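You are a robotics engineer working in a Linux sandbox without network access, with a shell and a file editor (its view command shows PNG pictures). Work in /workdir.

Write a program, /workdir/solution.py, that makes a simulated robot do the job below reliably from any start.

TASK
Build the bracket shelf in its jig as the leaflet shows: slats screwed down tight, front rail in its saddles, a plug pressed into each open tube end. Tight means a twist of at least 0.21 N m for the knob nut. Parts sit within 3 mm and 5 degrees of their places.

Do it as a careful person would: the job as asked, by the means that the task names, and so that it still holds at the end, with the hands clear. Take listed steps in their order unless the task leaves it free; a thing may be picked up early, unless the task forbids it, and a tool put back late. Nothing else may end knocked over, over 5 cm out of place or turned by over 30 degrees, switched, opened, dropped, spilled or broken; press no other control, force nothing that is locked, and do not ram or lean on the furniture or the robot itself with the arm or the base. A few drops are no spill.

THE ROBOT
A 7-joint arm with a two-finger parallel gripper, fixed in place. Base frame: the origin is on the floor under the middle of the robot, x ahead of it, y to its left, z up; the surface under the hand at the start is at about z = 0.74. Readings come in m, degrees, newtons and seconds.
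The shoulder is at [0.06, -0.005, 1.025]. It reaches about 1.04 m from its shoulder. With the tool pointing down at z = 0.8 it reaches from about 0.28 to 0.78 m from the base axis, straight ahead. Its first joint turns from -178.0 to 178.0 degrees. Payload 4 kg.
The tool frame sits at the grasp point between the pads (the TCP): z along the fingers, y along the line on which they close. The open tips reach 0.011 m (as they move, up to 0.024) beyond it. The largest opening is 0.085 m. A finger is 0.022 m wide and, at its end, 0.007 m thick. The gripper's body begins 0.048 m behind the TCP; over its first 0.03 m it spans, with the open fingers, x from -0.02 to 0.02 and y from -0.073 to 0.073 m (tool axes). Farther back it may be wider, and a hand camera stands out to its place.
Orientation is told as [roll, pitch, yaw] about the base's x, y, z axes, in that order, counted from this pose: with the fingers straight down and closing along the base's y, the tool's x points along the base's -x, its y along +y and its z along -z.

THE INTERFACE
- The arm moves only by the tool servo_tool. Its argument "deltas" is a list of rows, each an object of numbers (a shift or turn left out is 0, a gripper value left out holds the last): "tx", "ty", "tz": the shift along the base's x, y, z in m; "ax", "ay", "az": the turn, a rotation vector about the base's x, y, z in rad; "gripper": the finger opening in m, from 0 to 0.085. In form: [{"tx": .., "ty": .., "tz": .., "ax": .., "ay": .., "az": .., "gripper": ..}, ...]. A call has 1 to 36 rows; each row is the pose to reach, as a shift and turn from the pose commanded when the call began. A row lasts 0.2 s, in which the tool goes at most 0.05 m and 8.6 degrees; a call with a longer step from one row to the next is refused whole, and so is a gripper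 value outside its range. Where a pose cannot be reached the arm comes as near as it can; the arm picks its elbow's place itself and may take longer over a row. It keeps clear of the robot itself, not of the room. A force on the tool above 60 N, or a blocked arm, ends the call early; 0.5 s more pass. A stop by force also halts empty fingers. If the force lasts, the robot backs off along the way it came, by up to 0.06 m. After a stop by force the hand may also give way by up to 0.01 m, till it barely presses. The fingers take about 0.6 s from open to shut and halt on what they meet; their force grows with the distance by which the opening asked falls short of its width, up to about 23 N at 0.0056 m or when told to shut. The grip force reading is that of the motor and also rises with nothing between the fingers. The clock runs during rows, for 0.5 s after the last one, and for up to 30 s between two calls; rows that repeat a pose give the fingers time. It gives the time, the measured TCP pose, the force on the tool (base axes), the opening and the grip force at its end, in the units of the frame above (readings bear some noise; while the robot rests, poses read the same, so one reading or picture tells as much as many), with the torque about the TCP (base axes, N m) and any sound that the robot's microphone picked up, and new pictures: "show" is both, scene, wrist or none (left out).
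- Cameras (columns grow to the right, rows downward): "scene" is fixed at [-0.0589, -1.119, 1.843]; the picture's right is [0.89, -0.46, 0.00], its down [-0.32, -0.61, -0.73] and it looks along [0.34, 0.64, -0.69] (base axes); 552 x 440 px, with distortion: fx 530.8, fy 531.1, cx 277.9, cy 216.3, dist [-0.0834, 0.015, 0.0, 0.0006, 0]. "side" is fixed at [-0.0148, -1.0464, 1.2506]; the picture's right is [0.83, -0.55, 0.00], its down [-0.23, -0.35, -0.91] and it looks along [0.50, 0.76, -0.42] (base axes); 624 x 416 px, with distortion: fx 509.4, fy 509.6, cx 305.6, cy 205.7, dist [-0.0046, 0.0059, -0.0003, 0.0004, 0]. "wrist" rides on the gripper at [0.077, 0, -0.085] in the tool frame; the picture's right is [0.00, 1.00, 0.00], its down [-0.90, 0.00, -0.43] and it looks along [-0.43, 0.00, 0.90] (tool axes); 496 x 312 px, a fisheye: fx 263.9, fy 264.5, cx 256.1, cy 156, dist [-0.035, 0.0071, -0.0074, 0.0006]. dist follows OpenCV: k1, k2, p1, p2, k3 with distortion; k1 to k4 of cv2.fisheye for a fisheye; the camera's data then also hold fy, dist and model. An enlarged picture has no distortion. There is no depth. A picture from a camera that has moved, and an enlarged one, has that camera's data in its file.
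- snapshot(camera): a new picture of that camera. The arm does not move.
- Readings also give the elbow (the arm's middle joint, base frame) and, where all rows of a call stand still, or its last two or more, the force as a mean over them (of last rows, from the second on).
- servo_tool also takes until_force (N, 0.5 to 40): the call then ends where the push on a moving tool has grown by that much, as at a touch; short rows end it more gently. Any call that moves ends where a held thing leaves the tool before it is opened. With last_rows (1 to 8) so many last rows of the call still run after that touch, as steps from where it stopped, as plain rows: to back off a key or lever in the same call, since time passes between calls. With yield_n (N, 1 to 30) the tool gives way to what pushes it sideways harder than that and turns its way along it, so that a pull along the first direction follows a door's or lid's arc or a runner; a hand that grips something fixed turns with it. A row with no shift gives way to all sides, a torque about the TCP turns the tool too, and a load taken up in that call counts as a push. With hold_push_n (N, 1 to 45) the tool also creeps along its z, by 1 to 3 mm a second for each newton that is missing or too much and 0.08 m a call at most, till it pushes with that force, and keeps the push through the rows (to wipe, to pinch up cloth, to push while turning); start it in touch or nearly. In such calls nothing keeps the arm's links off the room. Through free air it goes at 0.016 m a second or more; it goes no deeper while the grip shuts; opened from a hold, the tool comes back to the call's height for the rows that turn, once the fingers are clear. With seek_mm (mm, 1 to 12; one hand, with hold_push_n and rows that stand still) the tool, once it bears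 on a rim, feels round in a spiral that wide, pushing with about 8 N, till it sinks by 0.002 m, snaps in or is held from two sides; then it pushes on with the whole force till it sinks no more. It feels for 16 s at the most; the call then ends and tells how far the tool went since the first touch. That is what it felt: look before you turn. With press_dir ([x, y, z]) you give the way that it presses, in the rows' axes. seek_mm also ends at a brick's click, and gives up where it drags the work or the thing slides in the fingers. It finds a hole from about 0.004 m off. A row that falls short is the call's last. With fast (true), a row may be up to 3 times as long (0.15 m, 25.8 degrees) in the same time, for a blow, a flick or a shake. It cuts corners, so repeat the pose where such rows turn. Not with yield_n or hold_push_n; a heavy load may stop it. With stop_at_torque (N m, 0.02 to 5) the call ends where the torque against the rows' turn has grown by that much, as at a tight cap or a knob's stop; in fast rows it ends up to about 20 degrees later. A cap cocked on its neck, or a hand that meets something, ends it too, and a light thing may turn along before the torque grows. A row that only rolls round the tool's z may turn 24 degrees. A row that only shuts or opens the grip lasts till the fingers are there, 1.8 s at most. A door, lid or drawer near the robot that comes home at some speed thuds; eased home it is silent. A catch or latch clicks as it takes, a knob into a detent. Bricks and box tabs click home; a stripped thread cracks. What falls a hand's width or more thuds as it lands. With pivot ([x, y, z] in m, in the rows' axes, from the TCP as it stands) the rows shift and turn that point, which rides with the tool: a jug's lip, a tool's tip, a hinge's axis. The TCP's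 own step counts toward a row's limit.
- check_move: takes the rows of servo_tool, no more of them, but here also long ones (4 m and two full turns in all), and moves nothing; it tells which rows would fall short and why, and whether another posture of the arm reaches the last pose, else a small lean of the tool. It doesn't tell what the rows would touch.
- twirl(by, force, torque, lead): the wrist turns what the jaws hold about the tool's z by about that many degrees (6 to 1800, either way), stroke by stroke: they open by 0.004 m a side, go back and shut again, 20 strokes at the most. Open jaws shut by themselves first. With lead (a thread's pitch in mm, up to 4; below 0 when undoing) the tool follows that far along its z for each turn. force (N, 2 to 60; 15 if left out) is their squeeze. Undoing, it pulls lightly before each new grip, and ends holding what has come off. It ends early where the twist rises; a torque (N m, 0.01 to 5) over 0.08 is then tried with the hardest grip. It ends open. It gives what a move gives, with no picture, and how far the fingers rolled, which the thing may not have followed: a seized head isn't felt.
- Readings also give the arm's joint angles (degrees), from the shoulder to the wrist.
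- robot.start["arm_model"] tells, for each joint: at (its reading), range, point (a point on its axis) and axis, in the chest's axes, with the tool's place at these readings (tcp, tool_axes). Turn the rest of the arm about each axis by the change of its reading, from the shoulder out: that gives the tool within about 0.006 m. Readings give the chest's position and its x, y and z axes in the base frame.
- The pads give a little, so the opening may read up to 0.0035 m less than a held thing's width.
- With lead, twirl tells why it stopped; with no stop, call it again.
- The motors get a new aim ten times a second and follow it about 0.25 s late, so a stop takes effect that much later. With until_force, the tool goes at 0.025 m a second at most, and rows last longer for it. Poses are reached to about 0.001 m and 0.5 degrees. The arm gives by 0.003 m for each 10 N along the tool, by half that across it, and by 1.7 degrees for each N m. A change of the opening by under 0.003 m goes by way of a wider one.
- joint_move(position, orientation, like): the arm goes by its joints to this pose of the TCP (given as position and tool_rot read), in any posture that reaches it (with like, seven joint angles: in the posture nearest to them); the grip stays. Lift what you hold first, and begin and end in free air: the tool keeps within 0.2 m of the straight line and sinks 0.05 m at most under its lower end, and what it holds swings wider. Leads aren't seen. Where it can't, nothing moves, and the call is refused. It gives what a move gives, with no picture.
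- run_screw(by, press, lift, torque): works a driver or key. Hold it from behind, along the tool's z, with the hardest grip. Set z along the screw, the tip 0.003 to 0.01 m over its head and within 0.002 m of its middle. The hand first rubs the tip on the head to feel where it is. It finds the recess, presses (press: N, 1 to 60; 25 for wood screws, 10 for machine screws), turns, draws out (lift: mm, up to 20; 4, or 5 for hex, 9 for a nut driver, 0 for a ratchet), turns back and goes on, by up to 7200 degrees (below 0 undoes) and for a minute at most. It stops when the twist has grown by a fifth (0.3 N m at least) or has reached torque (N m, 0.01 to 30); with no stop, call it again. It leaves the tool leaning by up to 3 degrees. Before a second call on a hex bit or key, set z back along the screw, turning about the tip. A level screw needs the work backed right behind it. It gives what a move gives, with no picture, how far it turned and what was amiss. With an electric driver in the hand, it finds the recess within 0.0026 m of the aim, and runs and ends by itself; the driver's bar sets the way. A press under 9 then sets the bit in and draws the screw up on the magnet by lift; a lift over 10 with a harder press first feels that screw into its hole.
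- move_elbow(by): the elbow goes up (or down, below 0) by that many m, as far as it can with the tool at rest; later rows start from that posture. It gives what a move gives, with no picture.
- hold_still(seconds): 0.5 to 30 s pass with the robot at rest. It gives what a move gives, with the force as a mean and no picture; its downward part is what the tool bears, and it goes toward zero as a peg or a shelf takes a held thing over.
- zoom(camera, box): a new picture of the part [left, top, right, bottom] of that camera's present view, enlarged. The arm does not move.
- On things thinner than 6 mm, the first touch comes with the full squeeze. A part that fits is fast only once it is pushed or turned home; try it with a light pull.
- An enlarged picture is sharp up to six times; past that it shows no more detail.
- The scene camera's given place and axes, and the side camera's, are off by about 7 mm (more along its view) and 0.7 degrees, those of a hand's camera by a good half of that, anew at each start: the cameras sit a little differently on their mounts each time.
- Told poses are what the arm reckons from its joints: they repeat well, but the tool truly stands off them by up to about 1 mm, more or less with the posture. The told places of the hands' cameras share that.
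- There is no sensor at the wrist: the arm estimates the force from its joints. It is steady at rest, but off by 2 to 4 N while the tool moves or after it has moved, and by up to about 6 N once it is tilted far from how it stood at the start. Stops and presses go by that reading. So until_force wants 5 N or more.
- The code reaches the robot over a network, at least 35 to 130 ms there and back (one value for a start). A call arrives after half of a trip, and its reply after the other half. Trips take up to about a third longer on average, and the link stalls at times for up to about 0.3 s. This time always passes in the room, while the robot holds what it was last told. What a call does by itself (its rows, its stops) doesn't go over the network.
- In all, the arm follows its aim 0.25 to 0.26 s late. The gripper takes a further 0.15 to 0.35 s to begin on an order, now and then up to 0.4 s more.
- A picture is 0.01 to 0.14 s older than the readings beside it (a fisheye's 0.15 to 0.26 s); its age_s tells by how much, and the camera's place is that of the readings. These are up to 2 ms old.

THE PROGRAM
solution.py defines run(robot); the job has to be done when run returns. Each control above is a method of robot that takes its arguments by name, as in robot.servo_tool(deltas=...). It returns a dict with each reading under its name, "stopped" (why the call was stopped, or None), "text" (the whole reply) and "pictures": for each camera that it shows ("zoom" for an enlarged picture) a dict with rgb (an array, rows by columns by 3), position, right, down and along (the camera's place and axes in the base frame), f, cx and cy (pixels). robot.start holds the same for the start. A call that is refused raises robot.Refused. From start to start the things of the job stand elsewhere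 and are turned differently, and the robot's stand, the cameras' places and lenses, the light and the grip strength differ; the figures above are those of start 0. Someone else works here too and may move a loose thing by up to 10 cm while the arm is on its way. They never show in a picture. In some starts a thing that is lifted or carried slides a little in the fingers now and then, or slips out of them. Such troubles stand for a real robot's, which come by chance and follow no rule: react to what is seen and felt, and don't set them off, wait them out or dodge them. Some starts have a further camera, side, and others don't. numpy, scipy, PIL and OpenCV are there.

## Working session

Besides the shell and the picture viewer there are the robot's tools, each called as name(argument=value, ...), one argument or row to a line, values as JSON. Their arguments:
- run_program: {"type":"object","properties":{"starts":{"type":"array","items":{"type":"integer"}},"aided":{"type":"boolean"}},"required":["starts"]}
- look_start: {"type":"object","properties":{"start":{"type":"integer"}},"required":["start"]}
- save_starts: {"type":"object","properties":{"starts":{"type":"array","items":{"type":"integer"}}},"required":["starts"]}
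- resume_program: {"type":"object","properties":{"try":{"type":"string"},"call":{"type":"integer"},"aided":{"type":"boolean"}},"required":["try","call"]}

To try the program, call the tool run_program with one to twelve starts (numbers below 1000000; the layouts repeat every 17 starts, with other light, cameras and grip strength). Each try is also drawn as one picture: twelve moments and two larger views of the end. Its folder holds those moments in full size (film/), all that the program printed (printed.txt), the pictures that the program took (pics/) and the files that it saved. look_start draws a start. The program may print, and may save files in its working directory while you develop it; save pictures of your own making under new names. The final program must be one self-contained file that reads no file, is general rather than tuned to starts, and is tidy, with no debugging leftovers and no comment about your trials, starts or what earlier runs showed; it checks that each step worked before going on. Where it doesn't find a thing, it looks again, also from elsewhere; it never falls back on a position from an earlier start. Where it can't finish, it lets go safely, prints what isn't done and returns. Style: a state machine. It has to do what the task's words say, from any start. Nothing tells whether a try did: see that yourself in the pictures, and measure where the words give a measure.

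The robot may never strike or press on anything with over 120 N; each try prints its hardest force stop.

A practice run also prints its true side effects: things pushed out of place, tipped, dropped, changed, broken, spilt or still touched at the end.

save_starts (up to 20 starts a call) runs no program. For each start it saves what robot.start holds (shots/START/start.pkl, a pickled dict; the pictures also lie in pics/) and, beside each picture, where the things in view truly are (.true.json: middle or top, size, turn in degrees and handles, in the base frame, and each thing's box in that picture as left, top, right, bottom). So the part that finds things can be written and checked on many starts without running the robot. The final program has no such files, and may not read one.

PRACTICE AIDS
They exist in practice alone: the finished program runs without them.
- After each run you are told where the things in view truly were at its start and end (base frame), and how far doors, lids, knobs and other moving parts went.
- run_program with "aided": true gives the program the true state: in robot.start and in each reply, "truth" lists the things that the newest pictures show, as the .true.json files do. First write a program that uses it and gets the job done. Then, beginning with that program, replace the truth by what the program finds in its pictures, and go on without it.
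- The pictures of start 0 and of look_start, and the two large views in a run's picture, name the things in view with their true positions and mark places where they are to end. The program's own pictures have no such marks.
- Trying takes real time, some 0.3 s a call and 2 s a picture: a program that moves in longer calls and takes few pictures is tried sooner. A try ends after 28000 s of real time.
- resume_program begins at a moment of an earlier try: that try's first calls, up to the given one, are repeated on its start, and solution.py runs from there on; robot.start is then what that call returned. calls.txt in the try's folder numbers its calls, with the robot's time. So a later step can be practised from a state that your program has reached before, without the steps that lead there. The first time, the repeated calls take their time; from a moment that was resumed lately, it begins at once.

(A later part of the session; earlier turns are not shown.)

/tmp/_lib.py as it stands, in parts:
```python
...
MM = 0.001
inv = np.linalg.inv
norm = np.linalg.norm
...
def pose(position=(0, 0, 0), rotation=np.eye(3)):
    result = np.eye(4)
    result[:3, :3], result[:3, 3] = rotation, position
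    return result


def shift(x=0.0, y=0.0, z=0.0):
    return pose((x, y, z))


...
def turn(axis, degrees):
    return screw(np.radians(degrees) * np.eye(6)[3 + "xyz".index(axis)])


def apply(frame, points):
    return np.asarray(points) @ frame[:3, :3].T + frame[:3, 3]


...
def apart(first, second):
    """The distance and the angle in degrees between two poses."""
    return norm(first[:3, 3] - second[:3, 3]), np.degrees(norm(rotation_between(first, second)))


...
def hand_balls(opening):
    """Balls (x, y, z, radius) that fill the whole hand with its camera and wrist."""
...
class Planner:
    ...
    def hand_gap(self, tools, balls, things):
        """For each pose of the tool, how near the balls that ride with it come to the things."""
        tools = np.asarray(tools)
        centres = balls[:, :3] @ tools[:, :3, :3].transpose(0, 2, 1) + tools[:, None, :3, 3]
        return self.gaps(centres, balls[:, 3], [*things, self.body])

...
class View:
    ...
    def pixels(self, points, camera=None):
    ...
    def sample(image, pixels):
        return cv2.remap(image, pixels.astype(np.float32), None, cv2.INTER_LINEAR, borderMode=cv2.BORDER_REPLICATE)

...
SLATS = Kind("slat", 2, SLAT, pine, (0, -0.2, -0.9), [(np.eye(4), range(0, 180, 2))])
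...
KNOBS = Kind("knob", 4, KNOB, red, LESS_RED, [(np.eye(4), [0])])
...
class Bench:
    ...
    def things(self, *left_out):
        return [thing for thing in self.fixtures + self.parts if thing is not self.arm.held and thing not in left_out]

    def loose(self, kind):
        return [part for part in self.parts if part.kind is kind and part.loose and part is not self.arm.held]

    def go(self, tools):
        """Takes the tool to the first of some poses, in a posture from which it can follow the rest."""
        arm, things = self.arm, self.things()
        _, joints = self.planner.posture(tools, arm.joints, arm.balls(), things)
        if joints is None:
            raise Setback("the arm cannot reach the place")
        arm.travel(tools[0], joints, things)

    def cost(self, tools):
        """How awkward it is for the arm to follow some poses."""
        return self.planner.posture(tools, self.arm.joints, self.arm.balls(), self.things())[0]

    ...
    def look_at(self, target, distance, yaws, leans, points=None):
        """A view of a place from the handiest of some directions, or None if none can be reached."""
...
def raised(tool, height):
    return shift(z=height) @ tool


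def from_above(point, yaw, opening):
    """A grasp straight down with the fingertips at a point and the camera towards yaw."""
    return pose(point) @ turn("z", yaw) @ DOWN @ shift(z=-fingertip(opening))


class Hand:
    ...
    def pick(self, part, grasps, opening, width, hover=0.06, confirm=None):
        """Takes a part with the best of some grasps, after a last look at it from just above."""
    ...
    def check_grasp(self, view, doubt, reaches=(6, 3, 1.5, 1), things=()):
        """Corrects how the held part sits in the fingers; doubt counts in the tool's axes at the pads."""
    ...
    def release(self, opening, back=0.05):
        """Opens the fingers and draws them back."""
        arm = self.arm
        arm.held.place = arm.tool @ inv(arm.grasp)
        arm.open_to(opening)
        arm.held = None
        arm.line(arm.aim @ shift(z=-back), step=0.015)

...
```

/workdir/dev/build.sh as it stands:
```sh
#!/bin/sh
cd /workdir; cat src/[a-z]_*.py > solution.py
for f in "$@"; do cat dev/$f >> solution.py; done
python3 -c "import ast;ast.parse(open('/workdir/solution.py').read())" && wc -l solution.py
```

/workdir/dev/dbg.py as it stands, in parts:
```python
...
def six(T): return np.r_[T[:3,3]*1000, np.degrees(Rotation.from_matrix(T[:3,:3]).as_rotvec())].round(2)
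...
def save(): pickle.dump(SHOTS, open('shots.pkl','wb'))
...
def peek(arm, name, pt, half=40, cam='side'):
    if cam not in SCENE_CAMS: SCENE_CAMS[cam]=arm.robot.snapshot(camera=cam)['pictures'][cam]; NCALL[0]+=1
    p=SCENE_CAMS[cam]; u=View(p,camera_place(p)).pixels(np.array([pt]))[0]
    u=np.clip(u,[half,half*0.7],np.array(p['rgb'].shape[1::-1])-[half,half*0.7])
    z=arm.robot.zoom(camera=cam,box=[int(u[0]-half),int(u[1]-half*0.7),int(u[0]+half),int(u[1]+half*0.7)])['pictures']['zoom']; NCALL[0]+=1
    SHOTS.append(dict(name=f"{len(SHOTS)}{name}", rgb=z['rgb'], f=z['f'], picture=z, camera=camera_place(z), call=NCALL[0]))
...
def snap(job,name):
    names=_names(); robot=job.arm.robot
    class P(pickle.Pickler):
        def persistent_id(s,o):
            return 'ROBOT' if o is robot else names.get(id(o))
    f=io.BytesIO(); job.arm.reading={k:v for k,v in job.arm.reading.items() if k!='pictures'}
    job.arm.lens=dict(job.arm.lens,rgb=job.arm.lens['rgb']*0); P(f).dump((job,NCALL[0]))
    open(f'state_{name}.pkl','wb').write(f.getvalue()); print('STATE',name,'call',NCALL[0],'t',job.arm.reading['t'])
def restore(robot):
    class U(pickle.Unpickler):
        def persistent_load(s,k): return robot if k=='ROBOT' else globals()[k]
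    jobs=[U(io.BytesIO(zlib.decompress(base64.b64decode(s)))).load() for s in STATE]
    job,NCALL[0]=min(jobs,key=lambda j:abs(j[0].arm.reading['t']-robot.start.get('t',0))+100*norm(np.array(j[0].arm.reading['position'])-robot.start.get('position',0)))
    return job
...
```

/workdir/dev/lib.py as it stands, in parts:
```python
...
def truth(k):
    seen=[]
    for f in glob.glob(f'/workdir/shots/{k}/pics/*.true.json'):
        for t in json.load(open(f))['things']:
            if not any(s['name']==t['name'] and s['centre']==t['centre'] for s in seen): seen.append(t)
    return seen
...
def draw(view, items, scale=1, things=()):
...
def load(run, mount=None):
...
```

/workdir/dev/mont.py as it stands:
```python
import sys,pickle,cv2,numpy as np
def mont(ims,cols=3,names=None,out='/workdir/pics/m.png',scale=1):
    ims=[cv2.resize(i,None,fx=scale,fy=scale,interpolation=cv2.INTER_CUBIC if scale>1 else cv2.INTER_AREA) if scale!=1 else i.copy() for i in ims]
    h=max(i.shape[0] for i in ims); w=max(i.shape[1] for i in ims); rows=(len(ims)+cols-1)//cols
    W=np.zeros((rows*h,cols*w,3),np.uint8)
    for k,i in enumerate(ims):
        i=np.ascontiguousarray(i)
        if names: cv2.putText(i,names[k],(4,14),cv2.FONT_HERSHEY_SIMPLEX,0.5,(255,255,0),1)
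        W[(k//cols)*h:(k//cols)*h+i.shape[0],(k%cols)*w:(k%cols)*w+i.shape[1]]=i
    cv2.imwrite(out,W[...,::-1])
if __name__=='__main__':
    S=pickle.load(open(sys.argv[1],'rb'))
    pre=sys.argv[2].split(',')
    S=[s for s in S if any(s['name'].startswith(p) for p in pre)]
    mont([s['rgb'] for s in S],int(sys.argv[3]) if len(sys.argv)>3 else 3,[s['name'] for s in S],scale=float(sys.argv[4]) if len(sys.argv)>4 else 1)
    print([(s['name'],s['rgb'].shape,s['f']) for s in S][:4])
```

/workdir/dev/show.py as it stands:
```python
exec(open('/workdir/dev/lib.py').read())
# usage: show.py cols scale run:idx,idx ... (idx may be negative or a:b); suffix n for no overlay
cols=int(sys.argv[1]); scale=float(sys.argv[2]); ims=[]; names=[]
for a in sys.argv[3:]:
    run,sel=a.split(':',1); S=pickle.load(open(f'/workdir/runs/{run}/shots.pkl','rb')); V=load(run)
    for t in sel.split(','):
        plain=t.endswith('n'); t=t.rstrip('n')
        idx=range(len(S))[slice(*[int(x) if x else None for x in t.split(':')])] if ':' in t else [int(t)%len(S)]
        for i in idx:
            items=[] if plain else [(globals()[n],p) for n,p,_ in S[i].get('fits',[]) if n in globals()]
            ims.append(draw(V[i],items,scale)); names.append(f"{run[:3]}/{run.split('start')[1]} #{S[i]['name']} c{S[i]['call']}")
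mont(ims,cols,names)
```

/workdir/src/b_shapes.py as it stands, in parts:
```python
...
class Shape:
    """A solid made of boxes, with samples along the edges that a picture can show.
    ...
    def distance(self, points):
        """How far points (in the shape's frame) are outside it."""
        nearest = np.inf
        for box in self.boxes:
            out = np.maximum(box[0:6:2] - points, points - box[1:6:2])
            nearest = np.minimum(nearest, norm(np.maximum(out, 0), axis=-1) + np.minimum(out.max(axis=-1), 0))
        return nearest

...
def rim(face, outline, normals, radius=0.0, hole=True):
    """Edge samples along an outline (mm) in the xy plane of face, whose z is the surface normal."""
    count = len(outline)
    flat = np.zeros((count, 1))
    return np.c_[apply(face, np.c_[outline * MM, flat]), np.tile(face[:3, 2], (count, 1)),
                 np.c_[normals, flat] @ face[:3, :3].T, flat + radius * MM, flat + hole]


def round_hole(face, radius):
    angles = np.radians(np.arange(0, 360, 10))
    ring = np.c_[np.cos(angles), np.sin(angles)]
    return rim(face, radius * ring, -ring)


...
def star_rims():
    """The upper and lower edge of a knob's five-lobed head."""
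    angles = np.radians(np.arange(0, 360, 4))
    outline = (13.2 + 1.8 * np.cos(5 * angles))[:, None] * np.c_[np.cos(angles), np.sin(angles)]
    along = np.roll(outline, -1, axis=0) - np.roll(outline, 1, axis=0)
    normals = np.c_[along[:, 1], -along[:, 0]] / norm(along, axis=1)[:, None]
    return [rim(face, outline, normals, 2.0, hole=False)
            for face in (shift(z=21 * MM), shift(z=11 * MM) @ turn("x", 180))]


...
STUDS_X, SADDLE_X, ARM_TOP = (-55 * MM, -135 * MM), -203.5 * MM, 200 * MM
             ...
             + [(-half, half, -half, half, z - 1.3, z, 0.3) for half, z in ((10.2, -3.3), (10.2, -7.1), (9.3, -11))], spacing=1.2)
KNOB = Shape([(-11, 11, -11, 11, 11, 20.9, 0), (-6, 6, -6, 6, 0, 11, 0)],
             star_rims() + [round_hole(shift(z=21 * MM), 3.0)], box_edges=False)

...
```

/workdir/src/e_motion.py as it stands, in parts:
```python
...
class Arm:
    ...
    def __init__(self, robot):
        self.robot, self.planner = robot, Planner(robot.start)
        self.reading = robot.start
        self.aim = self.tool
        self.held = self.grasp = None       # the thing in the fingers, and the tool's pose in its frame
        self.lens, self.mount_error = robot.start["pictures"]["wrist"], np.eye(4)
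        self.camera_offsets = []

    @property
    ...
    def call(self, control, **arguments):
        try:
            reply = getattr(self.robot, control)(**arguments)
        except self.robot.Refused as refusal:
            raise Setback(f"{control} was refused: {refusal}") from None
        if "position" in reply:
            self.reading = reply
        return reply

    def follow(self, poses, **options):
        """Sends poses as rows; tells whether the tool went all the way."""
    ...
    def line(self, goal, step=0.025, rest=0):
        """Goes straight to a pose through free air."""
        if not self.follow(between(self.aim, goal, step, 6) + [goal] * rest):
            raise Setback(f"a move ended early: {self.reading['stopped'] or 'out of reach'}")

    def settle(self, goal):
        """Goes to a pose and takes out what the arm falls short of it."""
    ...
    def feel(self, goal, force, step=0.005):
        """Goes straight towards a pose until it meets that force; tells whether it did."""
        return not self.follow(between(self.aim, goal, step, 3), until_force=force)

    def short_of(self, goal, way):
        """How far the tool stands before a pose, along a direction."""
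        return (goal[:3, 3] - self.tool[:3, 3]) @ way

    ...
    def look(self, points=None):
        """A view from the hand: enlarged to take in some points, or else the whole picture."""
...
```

resume_program(
  try="020_start0",
  call=262,
)

```text
start 0: the program ran to its end; ended at 359 s after 26 calls; force stops 0; side effects: none; picture: runs/022_start0/film.png
truly, at the start (base frame, m): shelf bracket middle [0.448, -0.417, 0.752], turned 170.0 degrees; shelf bracket middle [0.38, -0.51, 0.752], turned 159.0 degrees; pine slat middle [0.396, 0.097, 0.747], turned -2.0 degrees; pine slat middle [0.446, 0.203, 0.747], turned -5.0 degrees; front rail middle [0.446, 0.283, 0.752], turned -1.0 degrees; knob nut middle [0.258, -0.121, 0.75], turned 43.0 degrees; knob nut middle [0.489, -0.468, 0.75], turned -84.0 degrees; knob nut middle [0.354, -0.455, 0.75], turned -56.0 degrees; knob nut middle [0.39, -0.541, 0.75], turned -108.0 degrees; tube plug middle [0.338, 0.426, 0.758], turned -90.0 degrees; tube plug middle [0.338, 0.37, 0.758], turned -90.0 degrees; tube plug middle [0.398, 0.426, 0.758], turned -90.0 degrees; tube plug middle [0.398, 0.37, 0.758], turned -90.0 degrees; tube plug middle [0.458, 0.426, 0.758], turned -90.0 degrees; tube plug middle [0.458, 0.37, 0.758], turned -90.0 degrees
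truly, at the end (base frame, m): shelf bracket middle [0.406, 0.008, 0.866], turned -90.0 degrees; shelf bracket middle [0.405, -0.212, 0.866], turned -90.0 degrees; pine slat middle [0.396, 0.097, 0.747], turned -2.0 degrees; pine slat middle [0.446, 0.203, 0.747], turned -5.0 degrees; front rail middle [0.446, 0.283, 0.752], turned -1.0 degrees; knob nut middle [0.258, -0.121, 0.75], turned 43.0 degrees; knob nut middle [0.489, -0.468, 0.75], turned -84.0 degrees; knob nut middle [0.354, -0.455, 0.75], turned -56.0 degrees; knob nut middle [0.39, -0.541, 0.75], turned -108.0 degrees; tube plug middle [0.517, -0.212, 0.951], turned -180.0 degrees; tube plug middle [0.519, 0.008, 0.951], turned -180.0 degrees; tube plug middle [0.398, 0.426, 0.758], turned -90.0 degrees; tube plug middle [0.585, 0.448, 0.752], turned -39.0 degrees; tube plug middle [0.458, 0.426, 0.758], turned -90.0 degrees; tube plug middle [0.458, 0.37, 0.758], turned -90.0 degrees
] [-0.68, -0.13, 0.01]
  [224] servo 3  t=339.5 p=[264.0 8.6 952.1] F=[0.0 2.7 1.4] w=0.0 
16      [-0.6, -1.7, -0.2] [0.05, 2.82, 1.32] [-0.63, -0.01, 0.04]
  [225] servo 3  t=340.6 p=[265.5 8.8 952.1] F=[-0.2 3.0 1.7] w=0.0 
17      [-0.6, -1.7, -0.2] [-0.38, 2.98, 1.57] [-0.69, -0.05, -0.04]
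  [226] servo 3  t=341.8 p=[266.4 8.2 952.0] F=[-0.6 2.6 1.4] w=0.0 
18      [-0.6, -1.7, -0.2] [-0.35, 2.49, 1.32] [-0.58, -0.06, -0.03]
  [227] servo 3  t=343.0 p=[267.7 8.7 951.8] F=[0.2 3.0 0.9] w=0.0 
19      [-0.6, -1.7, -0.2] [-0.06, 2.81, 0.64] [-0.61, 0.05, 0.01]
  [228] servo 3  t=344.1 p=[268.4 8.2 952.0] F=[-1.0 2.8 0.5] w=0.0 
20      [-0.6, -1.7, -0.2] [-0.87, 2.74, 0.41] [-0.57, -0.11, 0.01]
  [229] servo 3  t=345.3 p=[269.5 8.5 952.2] F=[-3.0 2.4 1.0] w=0.0 
21      [-0.6, -1.7, -0.2] [-3.15, 2.35, 0.69] [-0.49, -0.13, 0.02]
  [230] servo 3  t=346.5 p=[270.0 8.5 952.2] F=[-4.7 3.3 1.0] w=0.0 
22      [-0.6, -1.5, -0.2] [-4.26, 2.93, 1.34] [-0.53, -0.21, 0.03]
  [231] servo 3  t=347.6 p=[270.1 8.8 952.2] F=[-5.6 2.3 1.5] w=0.0 
23      [-0.6, -1.5, -0.2] [-5.49, 2.46, 1.55] [-0.5, -0.21, 0.0]
  [232] servo 3  t=348.8 p=[270.1 8.8 952.3] F=[-7.1 3.2 2.2] w=0.0 
24      [-0.6, -1.3, -0.2] [-7.2, 3.06, 2.35] [-0.54, -0.2, 0.01]
  [233] servo 3  t=349.9 p=[270.1 8.5 952.2] F=[-9.8 2.6 3.4] w=0.0 
25      [-0.4, -1.4, -0.2] [-9.9, 2.59, 3.42] [-0.5, -0.18, -0.01]
  [234] servo 3  t=351.1 p=[270.2 8.4 952.2] F=[-11.8 3.3 4.1] w=0.0 
26      [-0.4, -1.3, -0.2] [-11.69, 3.46, 4.12] [-0.54, -0.15, -0.01]
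  [235] servo 3  t=352.3 p=[270.3 8.5 952.2] F=[-13.8 2.7 5.3] w=0.0 
27      [-0.4, -1.1, -0.2] [-13.89, 2.65, 5.35] [-0.48, -0.11, -0.04]
  [236] servo 3  t=353.4 p=[270.3 8.3 952.2] F=[-15.6 2.9 5.4] w=0.0 
28      [-0.4, -1.0, -0.2] [-15.48, 3.14, 5.48] [-0.38, -0.08, -0.02]
  [239] servo 3  t=354.7 p=[270.2 8.3 952.2] F=[-11.7 2.7 3.5] w=0.0 
26      [-0.4, -1.3, -0.2] [-11.65, 2.61, 3.51] [-0.39, -0.11, -0.02]
  [240] servo 3  t=355.9 p=[270.1 8.8 952.1] F=[-8.1 0.9 1.9] w=0.0 
24      [-0.5, -1.6, -0.2] [-8.12, 0.8, 1.99] [-0.33, -0.14, -0.03]
  [241] servo 3  t=357.1 p=[269.9 8.4 952.0] F=[-4.7 1.5 0.4] w=0.0 
22      [-0.4, -1.8, -0.2] [-4.76, 1.69, 0.27] [-0.25, -0.16, -0.04]
  [242] servo 3  t=358.2 p=[269.0 8.9 951.8] F=[-1.5 1.8 -0.1] w=0.0 
20      [-0.4, -2.0, -0.2] [-1.55, 1.54, -0.02] [-0.28, -0.24, -0.03]
  [243] servo 3  t=359.4 p=[266.7 8.8 952.1] F=[-1.0 1.9 -0.1] w=0.0 
18      [-0.4, -2.0, -0.2] [-1.05, 2.15, -0.1] [-0.22, -0.12, -0.06]
```

```bash
cd /workdir; python3 - <<'EOF'
p='src/e_motion.py'; s=open(p).read()
s=s.replace('''        self.camera_offsets = []
''','''        self.camera_offsets, self.heard = [], ""
''')
s=s.replace('''            self.reading = reply
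        return reply''','''            self.reading = reply
        self.heard += " ".join(line for line in reply["text"].splitlines() if line.startswith("heard"))
        return reply''')
open(p,'w').write(s)
EOF
cat > dev/x4.py <<'EOF'

def run(robot):
    job=restore(robot); arm,bench,hand=job.arm,job.bench,job.hand; arm.heard=''
    J=bench.jig.place
    try:
        slat=min(bench.loose(SLATS),key=lambda p:norm(p.middle-J[:3,3]))
        for x in (0.11,):
            bench.look_at(slat.place@shift(x,0,0.015),0.15,(0,90,180,270),(0,),apply(slat.place,[[x-0.01,0,0.015],[x+0.01,0,0.015]]))
        knob=bench.loose(KNOBS)[0]
        bench.look_at(pose(knob.middle),0.15,(0,90,180,270),(0,),knob.corners)
        bench.look_at(pose(knob.middle),0.16,(0,90,180,270),(60,),knob.corners)
        hand.pick(slat,[(turn('z',a)@from_above((0.028,0,0.002),0,0.055),0) for a in (0,180)],0.07,0.055,hover=0.08)
        a=min((0,180),key=lambda a:apart(turn('z',a)@from_above((0.028,0,0.002),0,0.055),arm.grasp)[1]); arm.grasp=turn('z',-a)@arm.grasp
        seats=[J@shift(STUDS_X[0],0,0.212)@turn('z',a) for a in (90,-90)]
        seat=min(seats,key=lambda s:bench.cost([raised(s@arm.grasp,0.05),s@arm.grasp]))
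        bench.go([seat@shift(0,0.04,0.05)@arm.grasp,seat@arm.grasp])
        v=arm.look(); hand.check_grasp(v,(2,0.3,1,0.3,1,0.5),(3,2,1,0.7))
        v=arm.look(apply(seat,[[0.11,0,0],[0.11,0,0.028],[0.11,0.05,0.065]])); hand.check_grasp(v,(2,0.3,1,0.3,1,0.5),(3,2,1,0.7))
        arm.settle(raised(seat@arm.grasp,0.031))
        arm.look(apply(seat,[[0.11,0,0.046]])); peek(arm,'a',apply(seat,[0,0,0.03]),90)
        print(six(inv(seat@arm.grasp)@arm.tool))
        arm.feel(raised(seat@arm.grasp,-0.003),8); print('short',arm.short_of(seat@arm.grasp,(0,0,-1)))
        arm.look(apply(seat,[[0.11,0,0.02]])); peek(arm,'b',apply(seat,[0,0,0.03]),90)
        if arm.short_of(seat@arm.grasp,(0,0,-1))>0.004:
            arm.follow([arm.aim]*10,hold_push_n=10,seek_mm=3); arm.aim=arm.tool; print('short',arm.short_of(seat@arm.grasp,(0,0,-1)))
            arm.look(apply(seat,[[0.11,0,0.02]])); peek(arm,'b',apply(seat,[0,0,0.03]),90)
        if arm.short_of(seat@arm.grasp,(0,0,-1))<0.004:
            hand.release(0.07); slat.loose=False; slat.place=seat
            for x in (0.11,-0.11): bench.look_at(seat@shift(x,0,0.015),0.15,(0,90,180,270),(0,),apply(seat,[[x-0.01,0,0.015],[x+0.01,0,0.015]]))
            snap(job,'slat')
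    finally:
        save()
EOF
dev/build.sh dbg.py state.py x4.py
```

```text
1221 solution.py
```

resume_program(
  try="018_start0",
  call=218,
)

```text
start 0: the program crashed; ended at 279 s after 7 calls; force stops 0; side effects: none; picture: runs/023_start0/film.png
truly, at the start (base frame, m): shelf bracket middle [0.448, -0.417, 0.752], turned 170.0 degrees; shelf bracket middle [0.38, -0.51, 0.752], turned 159.0 degrees; pine slat middle [0.396, 0.097, 0.747], turned -2.0 degrees; pine slat middle [0.446, 0.203, 0.747], turned -5.0 degrees; front rail middle [0.446, 0.283, 0.752], turned -1.0 degrees; knob nut middle [0.258, -0.121, 0.75], turned 43.0 degrees; knob nut middle [0.489, -0.468, 0.75], turned -84.0 degrees; knob nut middle [0.354, -0.455, 0.75], turned -56.0 degrees; knob nut middle [0.39, -0.541, 0.75], turned -108.0 degrees; tube plug middle [0.338, 0.426, 0.758], turned -90.0 degrees; tube plug middle [0.338, 0.37, 0.758], turned -90.0 degrees; tube plug middle [0.398, 0.426, 0.758], turned -90.0 degrees; tube plug middle [0.398, 0.37, 0.758], turned -90.0 degrees; tube plug middle [0.458, 0.426, 0.758], turned -90.0 degrees; tube plug middle [0.458, 0.37, 0.758], turned -90.0 degrees
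truly, at the end (base frame, m): shelf bracket middle [0.405, 0.008, 0.866], turned -90.0 degrees; shelf bracket middle [0.405, -0.212, 0.866], turned -90.0 degrees; pine slat middle [0.396, 0.097, 0.747], turned -2.0 degrees; pine slat middle [0.446, 0.203, 0.747], turned -5.0 degrees; front rail middle [0.446, 0.283, 0.752], turned -1.0 degrees; knob nut middle [0.258, -0.121, 0.75], turned 43.0 degrees; knob nut middle [0.489, -0.468, 0.75], turned -84.0 degrees; knob nut middle [0.354, -0.455, 0.75], turned -56.0 degrees; knob nut middle [0.39, -0.541, 0.75], turned -108.0 degrees; tube plug middle [0.517, -0.212, 0.951], turned -180.0 degrees; tube plug middle [0.517, 0.008, 0.951], turned -180.0 degrees; tube plug middle [0.398, 0.426, 0.758], turned -90.0 degrees; tube plug middle [0.398, 0.37, 0.758], turned -90.0 degrees; tube plug middle [0.458, 0.426, 0.758], turned -90.0 degrees; tube plug middle [0.458, 0.37, 0.758], turned -90.0 degrees; shelf leaflet middle [0.758, -0.455, 0.873], turned -82.0 degrees
  [219] joint   t=271.0 p=[390.7 -510.2 789.3] F=[-1.4 2.6 2.2] w=60.0 
  [220] servo 1  t=271.8 p=[391.3 -510.3 790.1] F=[-1.6 2.9 2.0] w=60.0 
  [222] joint   t=275.2 p=[338.3 -521.1 836.1] F=[0.9 2.8 0.8] w=60.0 
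  [223] joint   t=278.3 p=[364.3 -542.6 803.5] F=[0.6 -0.9 1.1] w=60.0 
  [224] servo 1  t=279.0 p=[364.3 -542.7 803.5] F=[0.6 -1.1 1.3] w=60.0 
Traceback (most recent call last):
  File "solution.py", line 1201, in run
    hand.pick(slat,[(turn('z',a)@from_above((0.028,0,0.002),0,0.055),0) for a in (0,180)],0.07,0.055,hover=0.08)
    ~~~~~~~~~^^^^^^^^^^^^^^^^^^^^^^^^^^^^^^^^^^^^^^^^^^^^^^^^^^^^^^^^^^^^^^^^^^^^^^^^^^^^^^^^^^^^^^^^^^^^^^^^^^^
  File "solution.py", line 1010, in pick
    grasp = self.choose(part, grasps, opening, width, hover)
  File "solution.py", line 1004, in choose
    raise Setback(f"the {part.kind.name} cannot be reached")
<run_path>.Setback: the slat cannot be reached
```

```bash
cd /workdir; cat > /tmp/r2.py <<'EOF'
exec(open('/workdir/dev/lib.py').read())
J=pickle.load(open('dev/jigs_true.pkl','rb'))
for k in range(17):
    jig=shift(J[k][0],J[k][1],0.74)@turn('z',J[k][2]); row=[]
    for t in sorted(truth(k),key=lambda t:t['name']):
        if t['name'] in('pine slat','front rail','knob nut'):
            p=apply(inv(jig),t['centre'])*1000
            row.append(f"{t['name'].split()[-1][0]}({p[0]:.0f},{p[1]:.0f}"+(f",{((t['yaw']-J[k][2]+90)%180-90):.0f})" if 'knob' not in t['name'] else ')'))
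    print(k,' '.join(row))
EOF
python3 /tmp/r2.py; python3 dev/show.py 2 1.0 023_start0:0n,1n
```

```text
0 r(-74,385,-1) n(-262,-19) n(-31,-366) n(-166,-353) n(-130,-439) s(-124,199,-2) s(-74,305,-5)
1 r(-84,420,-1) n(-131,-176) n(81,-166) n(-111,-314) n(-49,-375) s(-46,213,-6) s(-116,314,-1)
2 r(-83,420,1) n(-236,-100) n(-236,-230) n(-283,-64) n(-5,-415) s(-141,214,6) s(-61,322,-1)
3 r(-5,417,-2) n(-237,-225) n(-130,-359) n(-254,-101) n(-75,-421) s(-112,211,-3) s(-96,298,-2)
4 r(-26,404,8) n(-252,-198) n(-71,-352) n(-136,-439) n(-172,-311) s(-35,211,4) s(-33,295,1)
5 r(-57,407,3) n(-277,-123) n(-52,-295) n(-133,-306) n(-250,-281) s(-105,225,-1) s(-144,314,1)
6 r(-73,395,1) n(-142,-349) n(-68,-317) n(-131,-440) n(-277,-244) s(-122,230,0) s(-62,329,-3)
7 r(-44,382,0) n(-255,-227) n(-266,-120) n(-126,-362) n(-64,-391) s(-116,211,4) s(-117,304,5)
8 r(-139,370,0) n(-205,-311) n(-246,-28) n(-215,-185) n(56,-170) s(-125,202,6) s(-102,300,-2)
9 r(-38,399,10) n(-44,-185) n(-46,-354) n(-172,-330) n(-257,-116) s(-115,200,4) s(-57,282,0)
10 r(-114,387,3) n(-251,54) n(-114,-324) n(-256,-107) n(-50,-335) s(-143,202,8) s(-76,314,4)
11 r(5,367,0) n(-80,-167) n(-17,-332) n(82,-116) n(-106,-313) s(-57,217,3) s(-112,305,-1)
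12 r(-107,394,-2) n(-242,-67) n(-264,-182) n(-134,-325) n(-56,-385) s(-140,204,-2) s(-148,321,0)
13 r(-8,381,-5) n(-274,-158) n(-201,-334) n(-102,-398) n(37,-176) s(-9,199,-7) s(-147,309,1)
14 r(-43,418,3) n(89,-121) n(-244,-148) n(-25,-184) n(-39,-340) s(-65,210,6) s(-138,324,3)
15 r(-76,388,-10) n(-126,-170) n(102,-93) n(-254,-52) n(-41,-408) s(-51,200,1) s(-98,287,4)
16 r(-147,400,-7) n(-60,-172) n(-68,-301) n(-260,-221) n(-121,-342) s(-121,210,0) s(-147,302,-6)
```

View /workdir/pics/m.png

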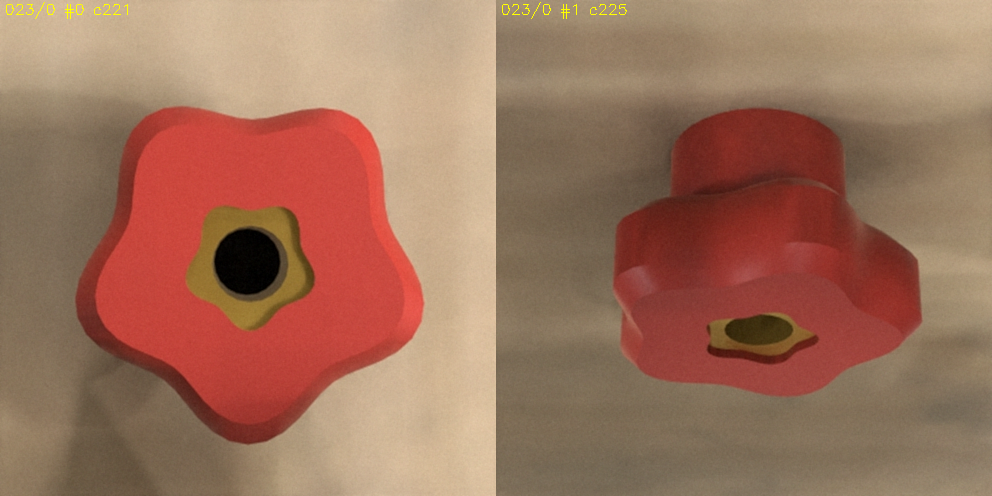

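```bash
cd /workdir; cat > /tmp/p3.py <<'EOF'
exec(open('/workdir/dev/lib.py').read())
V=load('023_start0')
t=[t for t in truth(0) if t['name']=='knob nut']; c=min((np.array(x['centre']) for x in t),key=lambda c:norm(c[:2]-V[0].camera[:2,3]))
v=V[0]
def rect(v,frame,half=18,res=0.05):
    X,Y=np.meshgrid(np.arange(-half,half,res),np.arange(-half,half,res))
    return v.sample(v.picture['rgb'],v.pixels(apply(frame,np.stack([X,Y,0*X],-1)*MM))).astype(float)
for z in (0.7595,0.761):
    im=rect(v,shift(c[0],c[1],z)); m=(im[...,0]>1.6*im[...,1]).astype(np.uint8)
    cs,_=cv2.findContours(m,cv2.RETR_EXTERNAL,cv2.CHAIN_APPROX_NONE); k=max(cs,key=len)[:,0]*0.05-18
    M=cv2.moments(max(cs,key=len)); cen=np.array([M['m10'],M['m01']])/M['m00']*0.05-18
    d=k-cen; a=np.arctan2(d[:,1],d[:,0]); r=norm(d,axis=1)
    A=np.c_[np.ones_like(a),np.cos(5*a),np.sin(5*a),np.cos(10*a),np.sin(10*a)]; x=np.linalg.lstsq(A,r,rcond=None)[0]
    print(z,cen,x[0],np.hypot(x[1],x[2]),np.hypot(x[3],x[4]),r.max(),r.min(),np.degrees(np.arctan2(x[2],x[1]))/5)
    dark=im.sum(2)<60; ys,xs=np.nonzero(dark); print('bore',np.sqrt(dark.sum()/np.pi)*0.05,xs.mean()*0.05-18,ys.mean()*0.05-18)
p=shift(c[0]+cen[0]*MM,c[1]+cen[1]*MM,0.74)@turn('z',np.degrees(np.arctan2(x[2],x[1]))/5)
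mont([draw(w,[(KNOB,p)],2) for w in V],2)
EOF
python3 /tmp/p3.py; sed -i 's/hand.pick(slat,\[(turn(.z.,a)@from_above((0.028,0,0.002),0,0.055),0) for a in (0,180)\],0.07,0.055,hover=0.08)/hand.pick(slat,[(turn("z",a)@from_above((x,0,0.003),0,0.055),100*x) for a in (0,180) for x in (0.032,0.05)],0.065,0.055,hover=0.08)/' dev/x4.py; python3 - <<'EOF'
s=open('/workdir/dev/x4.py').read()
a=s.index("        for x in (0.11,):"); b=s.index("        hand.pick(slat")
open('/workdir/dev/x4.py','w').write(s[:a]+s[b:].replace('release(0.07)','release(0.065)'))
EOF
dev/build.sh dbg.py state.py x4.py
```

```text
0.7595 [ 0.4552 -0.7489] 14.305001864324257 1.5729173515019657 0.02033470148669093 15.958372401782418 12.701115047696845 17.469119349066197
bore 2.851949047004752 0.7109920751394192 -0.90572840230897
0.761 [ 0.479 -0.762] 14.145881175424428 1.5555778682846175 0.020016931403714522 15.779457251617464 12.537984310233352 17.46491430174344
bore 2.8188314128132737 0.7316024036054074 -0.9169904857285935
1216 solution.py
```

View /workdir/pics/m.png

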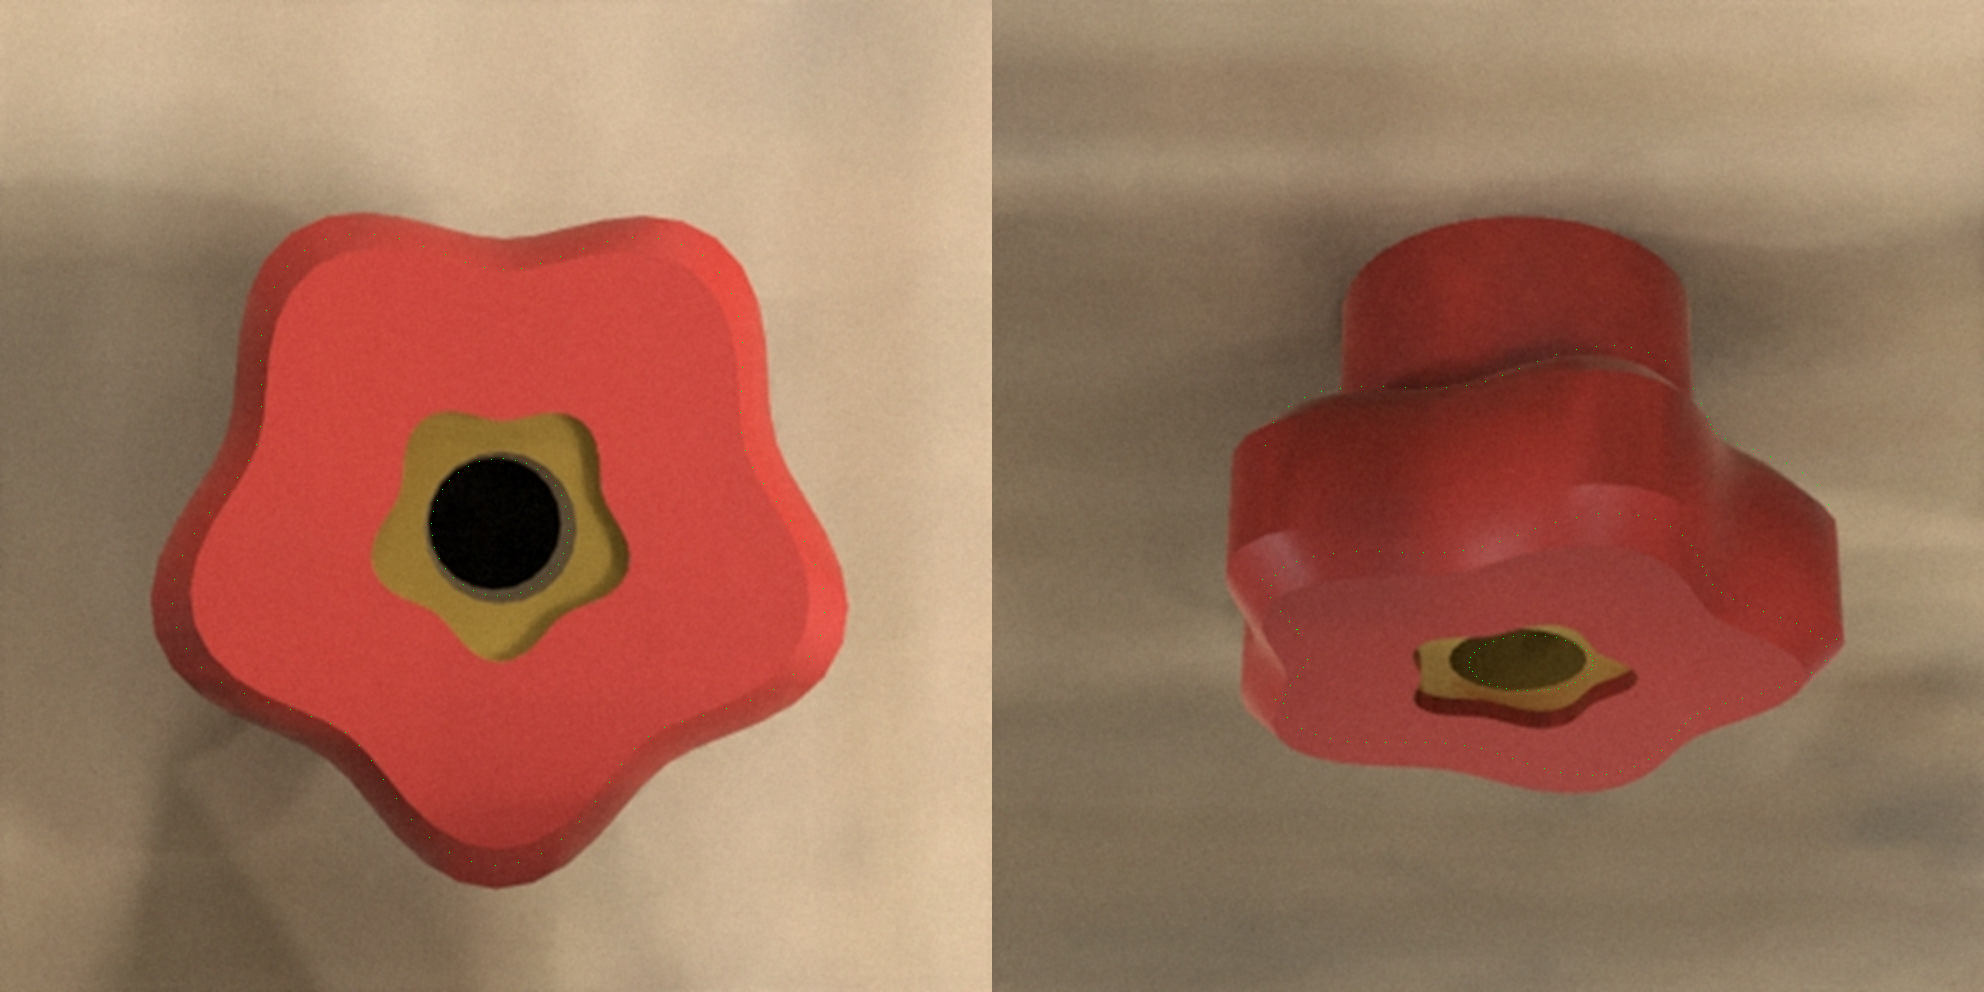

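resume_program(
  try="018_start0",
  call=218,
)

```text
start 0: the program crashed; ended at 268 s after 0 calls; force stops 0; side effects: none; picture: runs/024_start0/film.png
truly, at the start (base frame, m): shelf bracket middle [0.448, -0.417, 0.752], turned 170.0 degrees; shelf bracket middle [0.38, -0.51, 0.752], turned 159.0 degrees; pine slat middle [0.396, 0.097, 0.747], turned -2.0 degrees; pine slat middle [0.446, 0.203, 0.747], turned -5.0 degrees; front rail middle [0.446, 0.283, 0.752], turned -1.0 degrees; knob nut middle [0.258, -0.121, 0.75], turned 43.0 degrees; knob nut middle [0.489, -0.468, 0.75], turned -84.0 degrees; knob nut middle [0.354, -0.455, 0.75], turned -56.0 degrees; knob nut middle [0.39, -0.541, 0.75], turned -108.0 degrees; tube plug middle [0.338, 0.426, 0.758], turned -90.0 degrees; tube plug middle [0.338, 0.37, 0.758], turned -90.0 degrees; tube plug middle [0.398, 0.426, 0.758], turned -90.0 degrees; tube plug middle [0.398, 0.37, 0.758], turned -90.0 degrees; tube plug middle [0.458, 0.426, 0.758], turned -90.0 degrees; tube plug middle [0.458, 0.37, 0.758], turned -90.0 degrees
truly, at the end (base frame, m): shelf bracket middle [0.405, 0.008, 0.866], turned -90.0 degrees; shelf bracket middle [0.405, -0.212, 0.866], turned -90.0 degrees; pine slat middle [0.396, 0.097, 0.747], turned -2.0 degrees; pine slat middle [0.446, 0.203, 0.747], turned -5.0 degrees; front rail middle [0.446, 0.283, 0.752], turned -1.0 degrees; knob nut middle [0.258, -0.121, 0.75], turned 43.0 degrees; knob nut middle [0.489, -0.468, 0.75], turned -84.0 degrees; knob nut middle [0.354, -0.455, 0.75], turned -56.0 degrees; knob nut middle [0.39, -0.541, 0.75], turned -108.0 degrees; tube plug middle [0.517, -0.212, 0.951], turned -180.0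 degrees; tube plug middle [0.517, 0.008, 0.951], turned -180.0 degrees; tube plug middle [0.398, 0.426, 0.758], turned -90.0 degrees; tube plug middle [0.398, 0.37, 0.758], turned -90.0 degrees; tube plug middle [0.458, 0.426, 0.758], turned -90.0 degrees; tube plug middle [0.458, 0.37, 0.758], turned -90.0 degrees; shelf leaflet middle [0.758, -0.455, 0.873], turned -82.0 degrees
Traceback (most recent call last):
  File "solution.py", line 1196, in run
    hand.pick(slat,[(turn("z",a)@from_above((x,0,0.003),0,0.055),100*x) for a in (0,180) for x in (0.032,0.05)],0.065,0.055,hover=0.08)
    ~~~~~~~~~^^^^^^^^^^^^^^^^^^^^^^^^^^^^^^^^^^^^^^^^^^^^^^^^^^^^^^^^^^^^^^^^^^^^^^^^^^^^^^^^^^^^^^^^^^^^^^^^^^^^^^^^^^^^^^^^^^^^^^^^^^
  File "solution.py", line 1010, in pick
    grasp = self.choose(part, grasps, opening, width, hover)
  File "solution.py", line 1004, in choose
    raise Setback(f"the {part.kind.name} cannot be reached")
<run_path>.Setback: the slat cannot be reached
```

```bash
cd /workdir; cat >> dev/lib.py <<'EOF'
def state(run,name):
    class R:
        start={}
    class U(pickle.Unpickler):
        def persistent_load(s,k): return R if k=='ROBOT' else globals()[k]
    return U(open(f'/workdir/runs/{run}/state_{name}.pkl','rb')).load()[0]
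EOF
cat > /tmp/r3.py <<'EOF'
exec(open('/workdir/dev/lib.py').read())
job=state('018_start0','plugright'); bench=job.bench; J=bench.jig.place
slat=min(bench.loose(SLATS),key=lambda p:norm(p.middle-J[:3,3])); print(six(inv(J)@slat.place))
for a in (0,180):
  for x in (0.032,0.05):
    tool=slat.place@turn("z",a)@from_above((x,0,0.003),0,0.055)
    way = [tool @ shift(z=-back) for back in (0.08, 0.048, 0.03, 0.015, 0)]
    b=hand_balls(0.065)
    for t in bench.things(slat,bench.top):
        g=bench.planner.hand_gap(way,b,[t])
        if g.min()<0.01:
            w=way[g.argmin()]; d=t.shape.distance(apply(inv(t.place)@w,b[:,:3]))-b[:,3]
            print(a,x,[k for k,v in globals().items() if v is t.shape],g*1000,b[d.argmin()]*1000)
    print(bench.cost([way[0],way[-1]]))
EOF
python3 /tmp/r3.py
```

```text
[-122.29  199.02   -0.07   -0.      0.     -1.91]
0 0.032 ['JIG'] [44.4847 40.6278 24.566  11.5249  1.1802] [ 9.     46.5    11.4932  0.    ]
0 0.032 ['BRACKET'] [ 3.9201 21.3237 21.7556 21.7556 23.977 ] [ 20.     70.125 -95.      0.   ]
2.453144457811348
0 0.05 ['JIG'] [53.722  36.0777 24.3745 11.1108  0.58  ] [ 9.     46.5    11.4932  0.    ]
0 0.05 ['BRACKET'] [ 3.3198 21.2215 21.1553 21.1553 21.185 ] [ 20.     70.125 -95.      0.   ]
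2.4900629882998224
180 0.032 ['JIG'] [-5.4048 -5.4048 -5.4048 -5.4048 -5.4048] [ 20.    -70.125 -95.      0.   ]
180 0.032 ['BRACKET'] [ 6.0543 21.8171 27.758  27.758  29.7172] [-20.    -70.125 -95.      0.   ]
16.598615100241698
180 0.05 ['JIG'] [-7.4333 -7.4333 -7.4333 -7.4333 -7.4333] [ -6.6667 -70.125  -95.       0.    ]
180 0.05 ['BRACKET'] [ 6.6545 21.9913 28.3582 28.3582 30.2945] [-20.    -70.125 -95.      0.   ]
21.005454584798215
```

```bash
cd /workdir; python3 - <<'EOF'
s=open('/workdir/dev/x4.py').read()
s=s.replace('''from_above((x,0,0.003),0,0.055),100*x) for a in (0,180) for x in (0.032,0.05)]''','''from_above((x,0,z),0,0.055),100*x+1000*z) for a in (0,180) for x in (0.032,0.05) for z in (0.003,0.0075)]''')
open('/workdir/dev/x4.py','w').write(s)
p='src/b_shapes.py'; s=open(p).read()
s=s.replace("(13.2 + 1.8 * np.cos(5 * angles))","(14.4 + 1.6 * np.cos(5 * angles))").replace("rim(face, outline, normals, 2.0, hole=False)","rim(face, outline, normals, 2.8, hole=False)")
s=s.replace("KNOB = Shape([(-11, 11, -11, 11, 11, 20.9, 0), (-6, 6, -6, 6, 0, 11, 0)],","KNOB = Shape([(-11, 11, -11, 11, 11, 20, 0), (-6, 6, -6, 6, 0, 11, 0)],").replace("round_hole(shift(z=21 * MM), 3.0)","round_hole(shift(z=20.3 * MM), 2.9)")
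open(p,'w').write(s)
EOF
dev/build.sh dbg.py state.py x4.py
```

```text
1216 solution.py
```

resume_program(
  try="018_start0",
  call=218,
)

```text
start 0: the program crashed; ended at 292 s after 14 calls; force stops 0; side effects: none; picture: runs/025_start0/film.png
truly, at the start (base frame, m): shelf bracket middle [0.448, -0.417, 0.752], turned 170.0 degrees; shelf bracket middle [0.38, -0.51, 0.752], turned 159.0 degrees; pine slat middle [0.396, 0.097, 0.747], turned -2.0 degrees; pine slat middle [0.446, 0.203, 0.747], turned -5.0 degrees; front rail middle [0.446, 0.283, 0.752], turned -1.0 degrees; knob nut middle [0.258, -0.121, 0.75], turned 43.0 degrees; knob nut middle [0.489, -0.468, 0.75], turned -84.0 degrees; knob nut middle [0.354, -0.455, 0.75], turned -56.0 degrees; knob nut middle [0.39, -0.541, 0.75], turned -108.0 degrees; tube plug middle [0.338, 0.426, 0.758], turned -90.0 degrees; tube plug middle [0.338, 0.37, 0.758], turned -90.0 degrees; tube plug middle [0.398, 0.426, 0.758], turned -90.0 degrees; tube plug middle [0.398, 0.37, 0.758], turned -90.0 degrees; tube plug middle [0.458, 0.426, 0.758], turned -90.0 degrees; tube plug middle [0.458, 0.37, 0.758], turned -90.0 degrees
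truly, at the end (base frame, m): shelf bracket middle [0.405, 0.008, 0.866], turned -90.0 degrees; shelf bracket middle [0.405, -0.212, 0.866], turned -90.0 degrees; pine slat middle [0.424, 0.112, 0.747], turned -1.0 degrees; pine slat middle [0.446, 0.203, 0.747], turned -5.0 degrees; front rail middle [0.446, 0.283, 0.752], turned -1.0 degrees; knob nut middle [0.258, -0.121, 0.75], turned 43.0 degrees; knob nut middle [0.489, -0.468, 0.75], turned -84.0 degrees; knob nut middle [0.354, -0.455, 0.75], turned -56.0 degrees; knob nut middle [0.39, -0.541, 0.75], turned -108.0 degrees; tube plug middle [0.517, -0.212, 0.951], turned -180.0 degrees; tube plug middle [0.517, 0.008, 0.951], turned -180.0 degrees; tube plug middle [0.398, 0.426, 0.758], turned -90.0 degrees; tube plug middle [0.398, 0.37, 0.758], turned -90.0 degrees; tube plug middle [0.458, 0.426, 0.758], turned -90.0 degrees; tube plug middle [0.458, 0.37, 0.758], turned -90.0 degrees
  [219] servo 1  t=269.0 p=[516.9 -211.4 1025.2] F=[-0.6 0.3 1.0] w=64.8 
  [220] joint   t=274.6 p=[485.6 -192.0 1056.2] F=[-1.0 1.8 0.5] w=64.8 
  [221] joint   t=276.9 p=[570.3 214.8 983.4] F=[2.4 0.5 2.0] w=64.8 
  [222] joint   t=278.6 p=[428.6 95.4 847.1] F=[0.4 -0.3 0.6] w=64.8 
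  [223] servo 1  t=279.4 p=[428.9 95.4 846.8] F=[0.1 -0.3 0.5] w=64.8 
  fit SLAT [-0.89 -0.62  0.54  0.    0.   -0.01] 0.98
  [225] servo 2  t=280.5 p=[428.3 95.4 802.3] F=[-0.3 0.0 1.5] w=64.8 
  [226] servo 7 {'until_force': 10} t=282.4 p=[428.4 95.8 767.4] F=[-1.3 1.4 0.3] w=64.8 
  [227] servo 2  t=283.4 p=[428.5 95.9 767.7] F=[-0.9 1.8 -0.7] w=64.8 
  [228] servo 2  t=284.4 p=[427.9 94.8 766.7] F=[-1.5 2.1 -0.5] w=64.8 
  [229] servo 2  t=285.3 p=[428.0 94.8 767.8] F=[-2.0 2.0 -1.1] w=64.8 
  [230] servo 1  t=287.0 p=[428.1 95.0 767.9] F=[-1.4 2.5 -0.9] w=54.7 
  [231] servo 5  t=288.6 p=[428.2 95.1 817.5] F=[0.4 0.3 -0.9] w=54.7 
  [232] joint   t=292.3 p=[566.1 222.7 1039.2] F=[-0.2 -0.2 -0.9] w=0.0 stopped: the held thing left the tool; the commanded pose is now the measured one
Traceback (most recent call last):
  File "solution.py", line 1200, in run
    bench.go([seat@shift(0,0.04,0.05)@arm.grasp,seat@arm.grasp])
    ~~~~~~~~^^^^^^^^^^^^^^^^^^^^^^^^^^^^^^^^^^^^^^^^^^^^^^^^^^^^
  File "solution.py", line 845, in go
    arm.travel(tools[0], joints, things)
    ~~~~~~~~~~^^^^^^^^^^^^^^^^^^^^^^^^^^
  File "solution.py", line 734, in travel
    raise Setback(f"a journey ended early: {reply['stopped']}")
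<run_path>.Setback: a journey ended early: the held thing left the tool; the commanded pose is now the measured one
```

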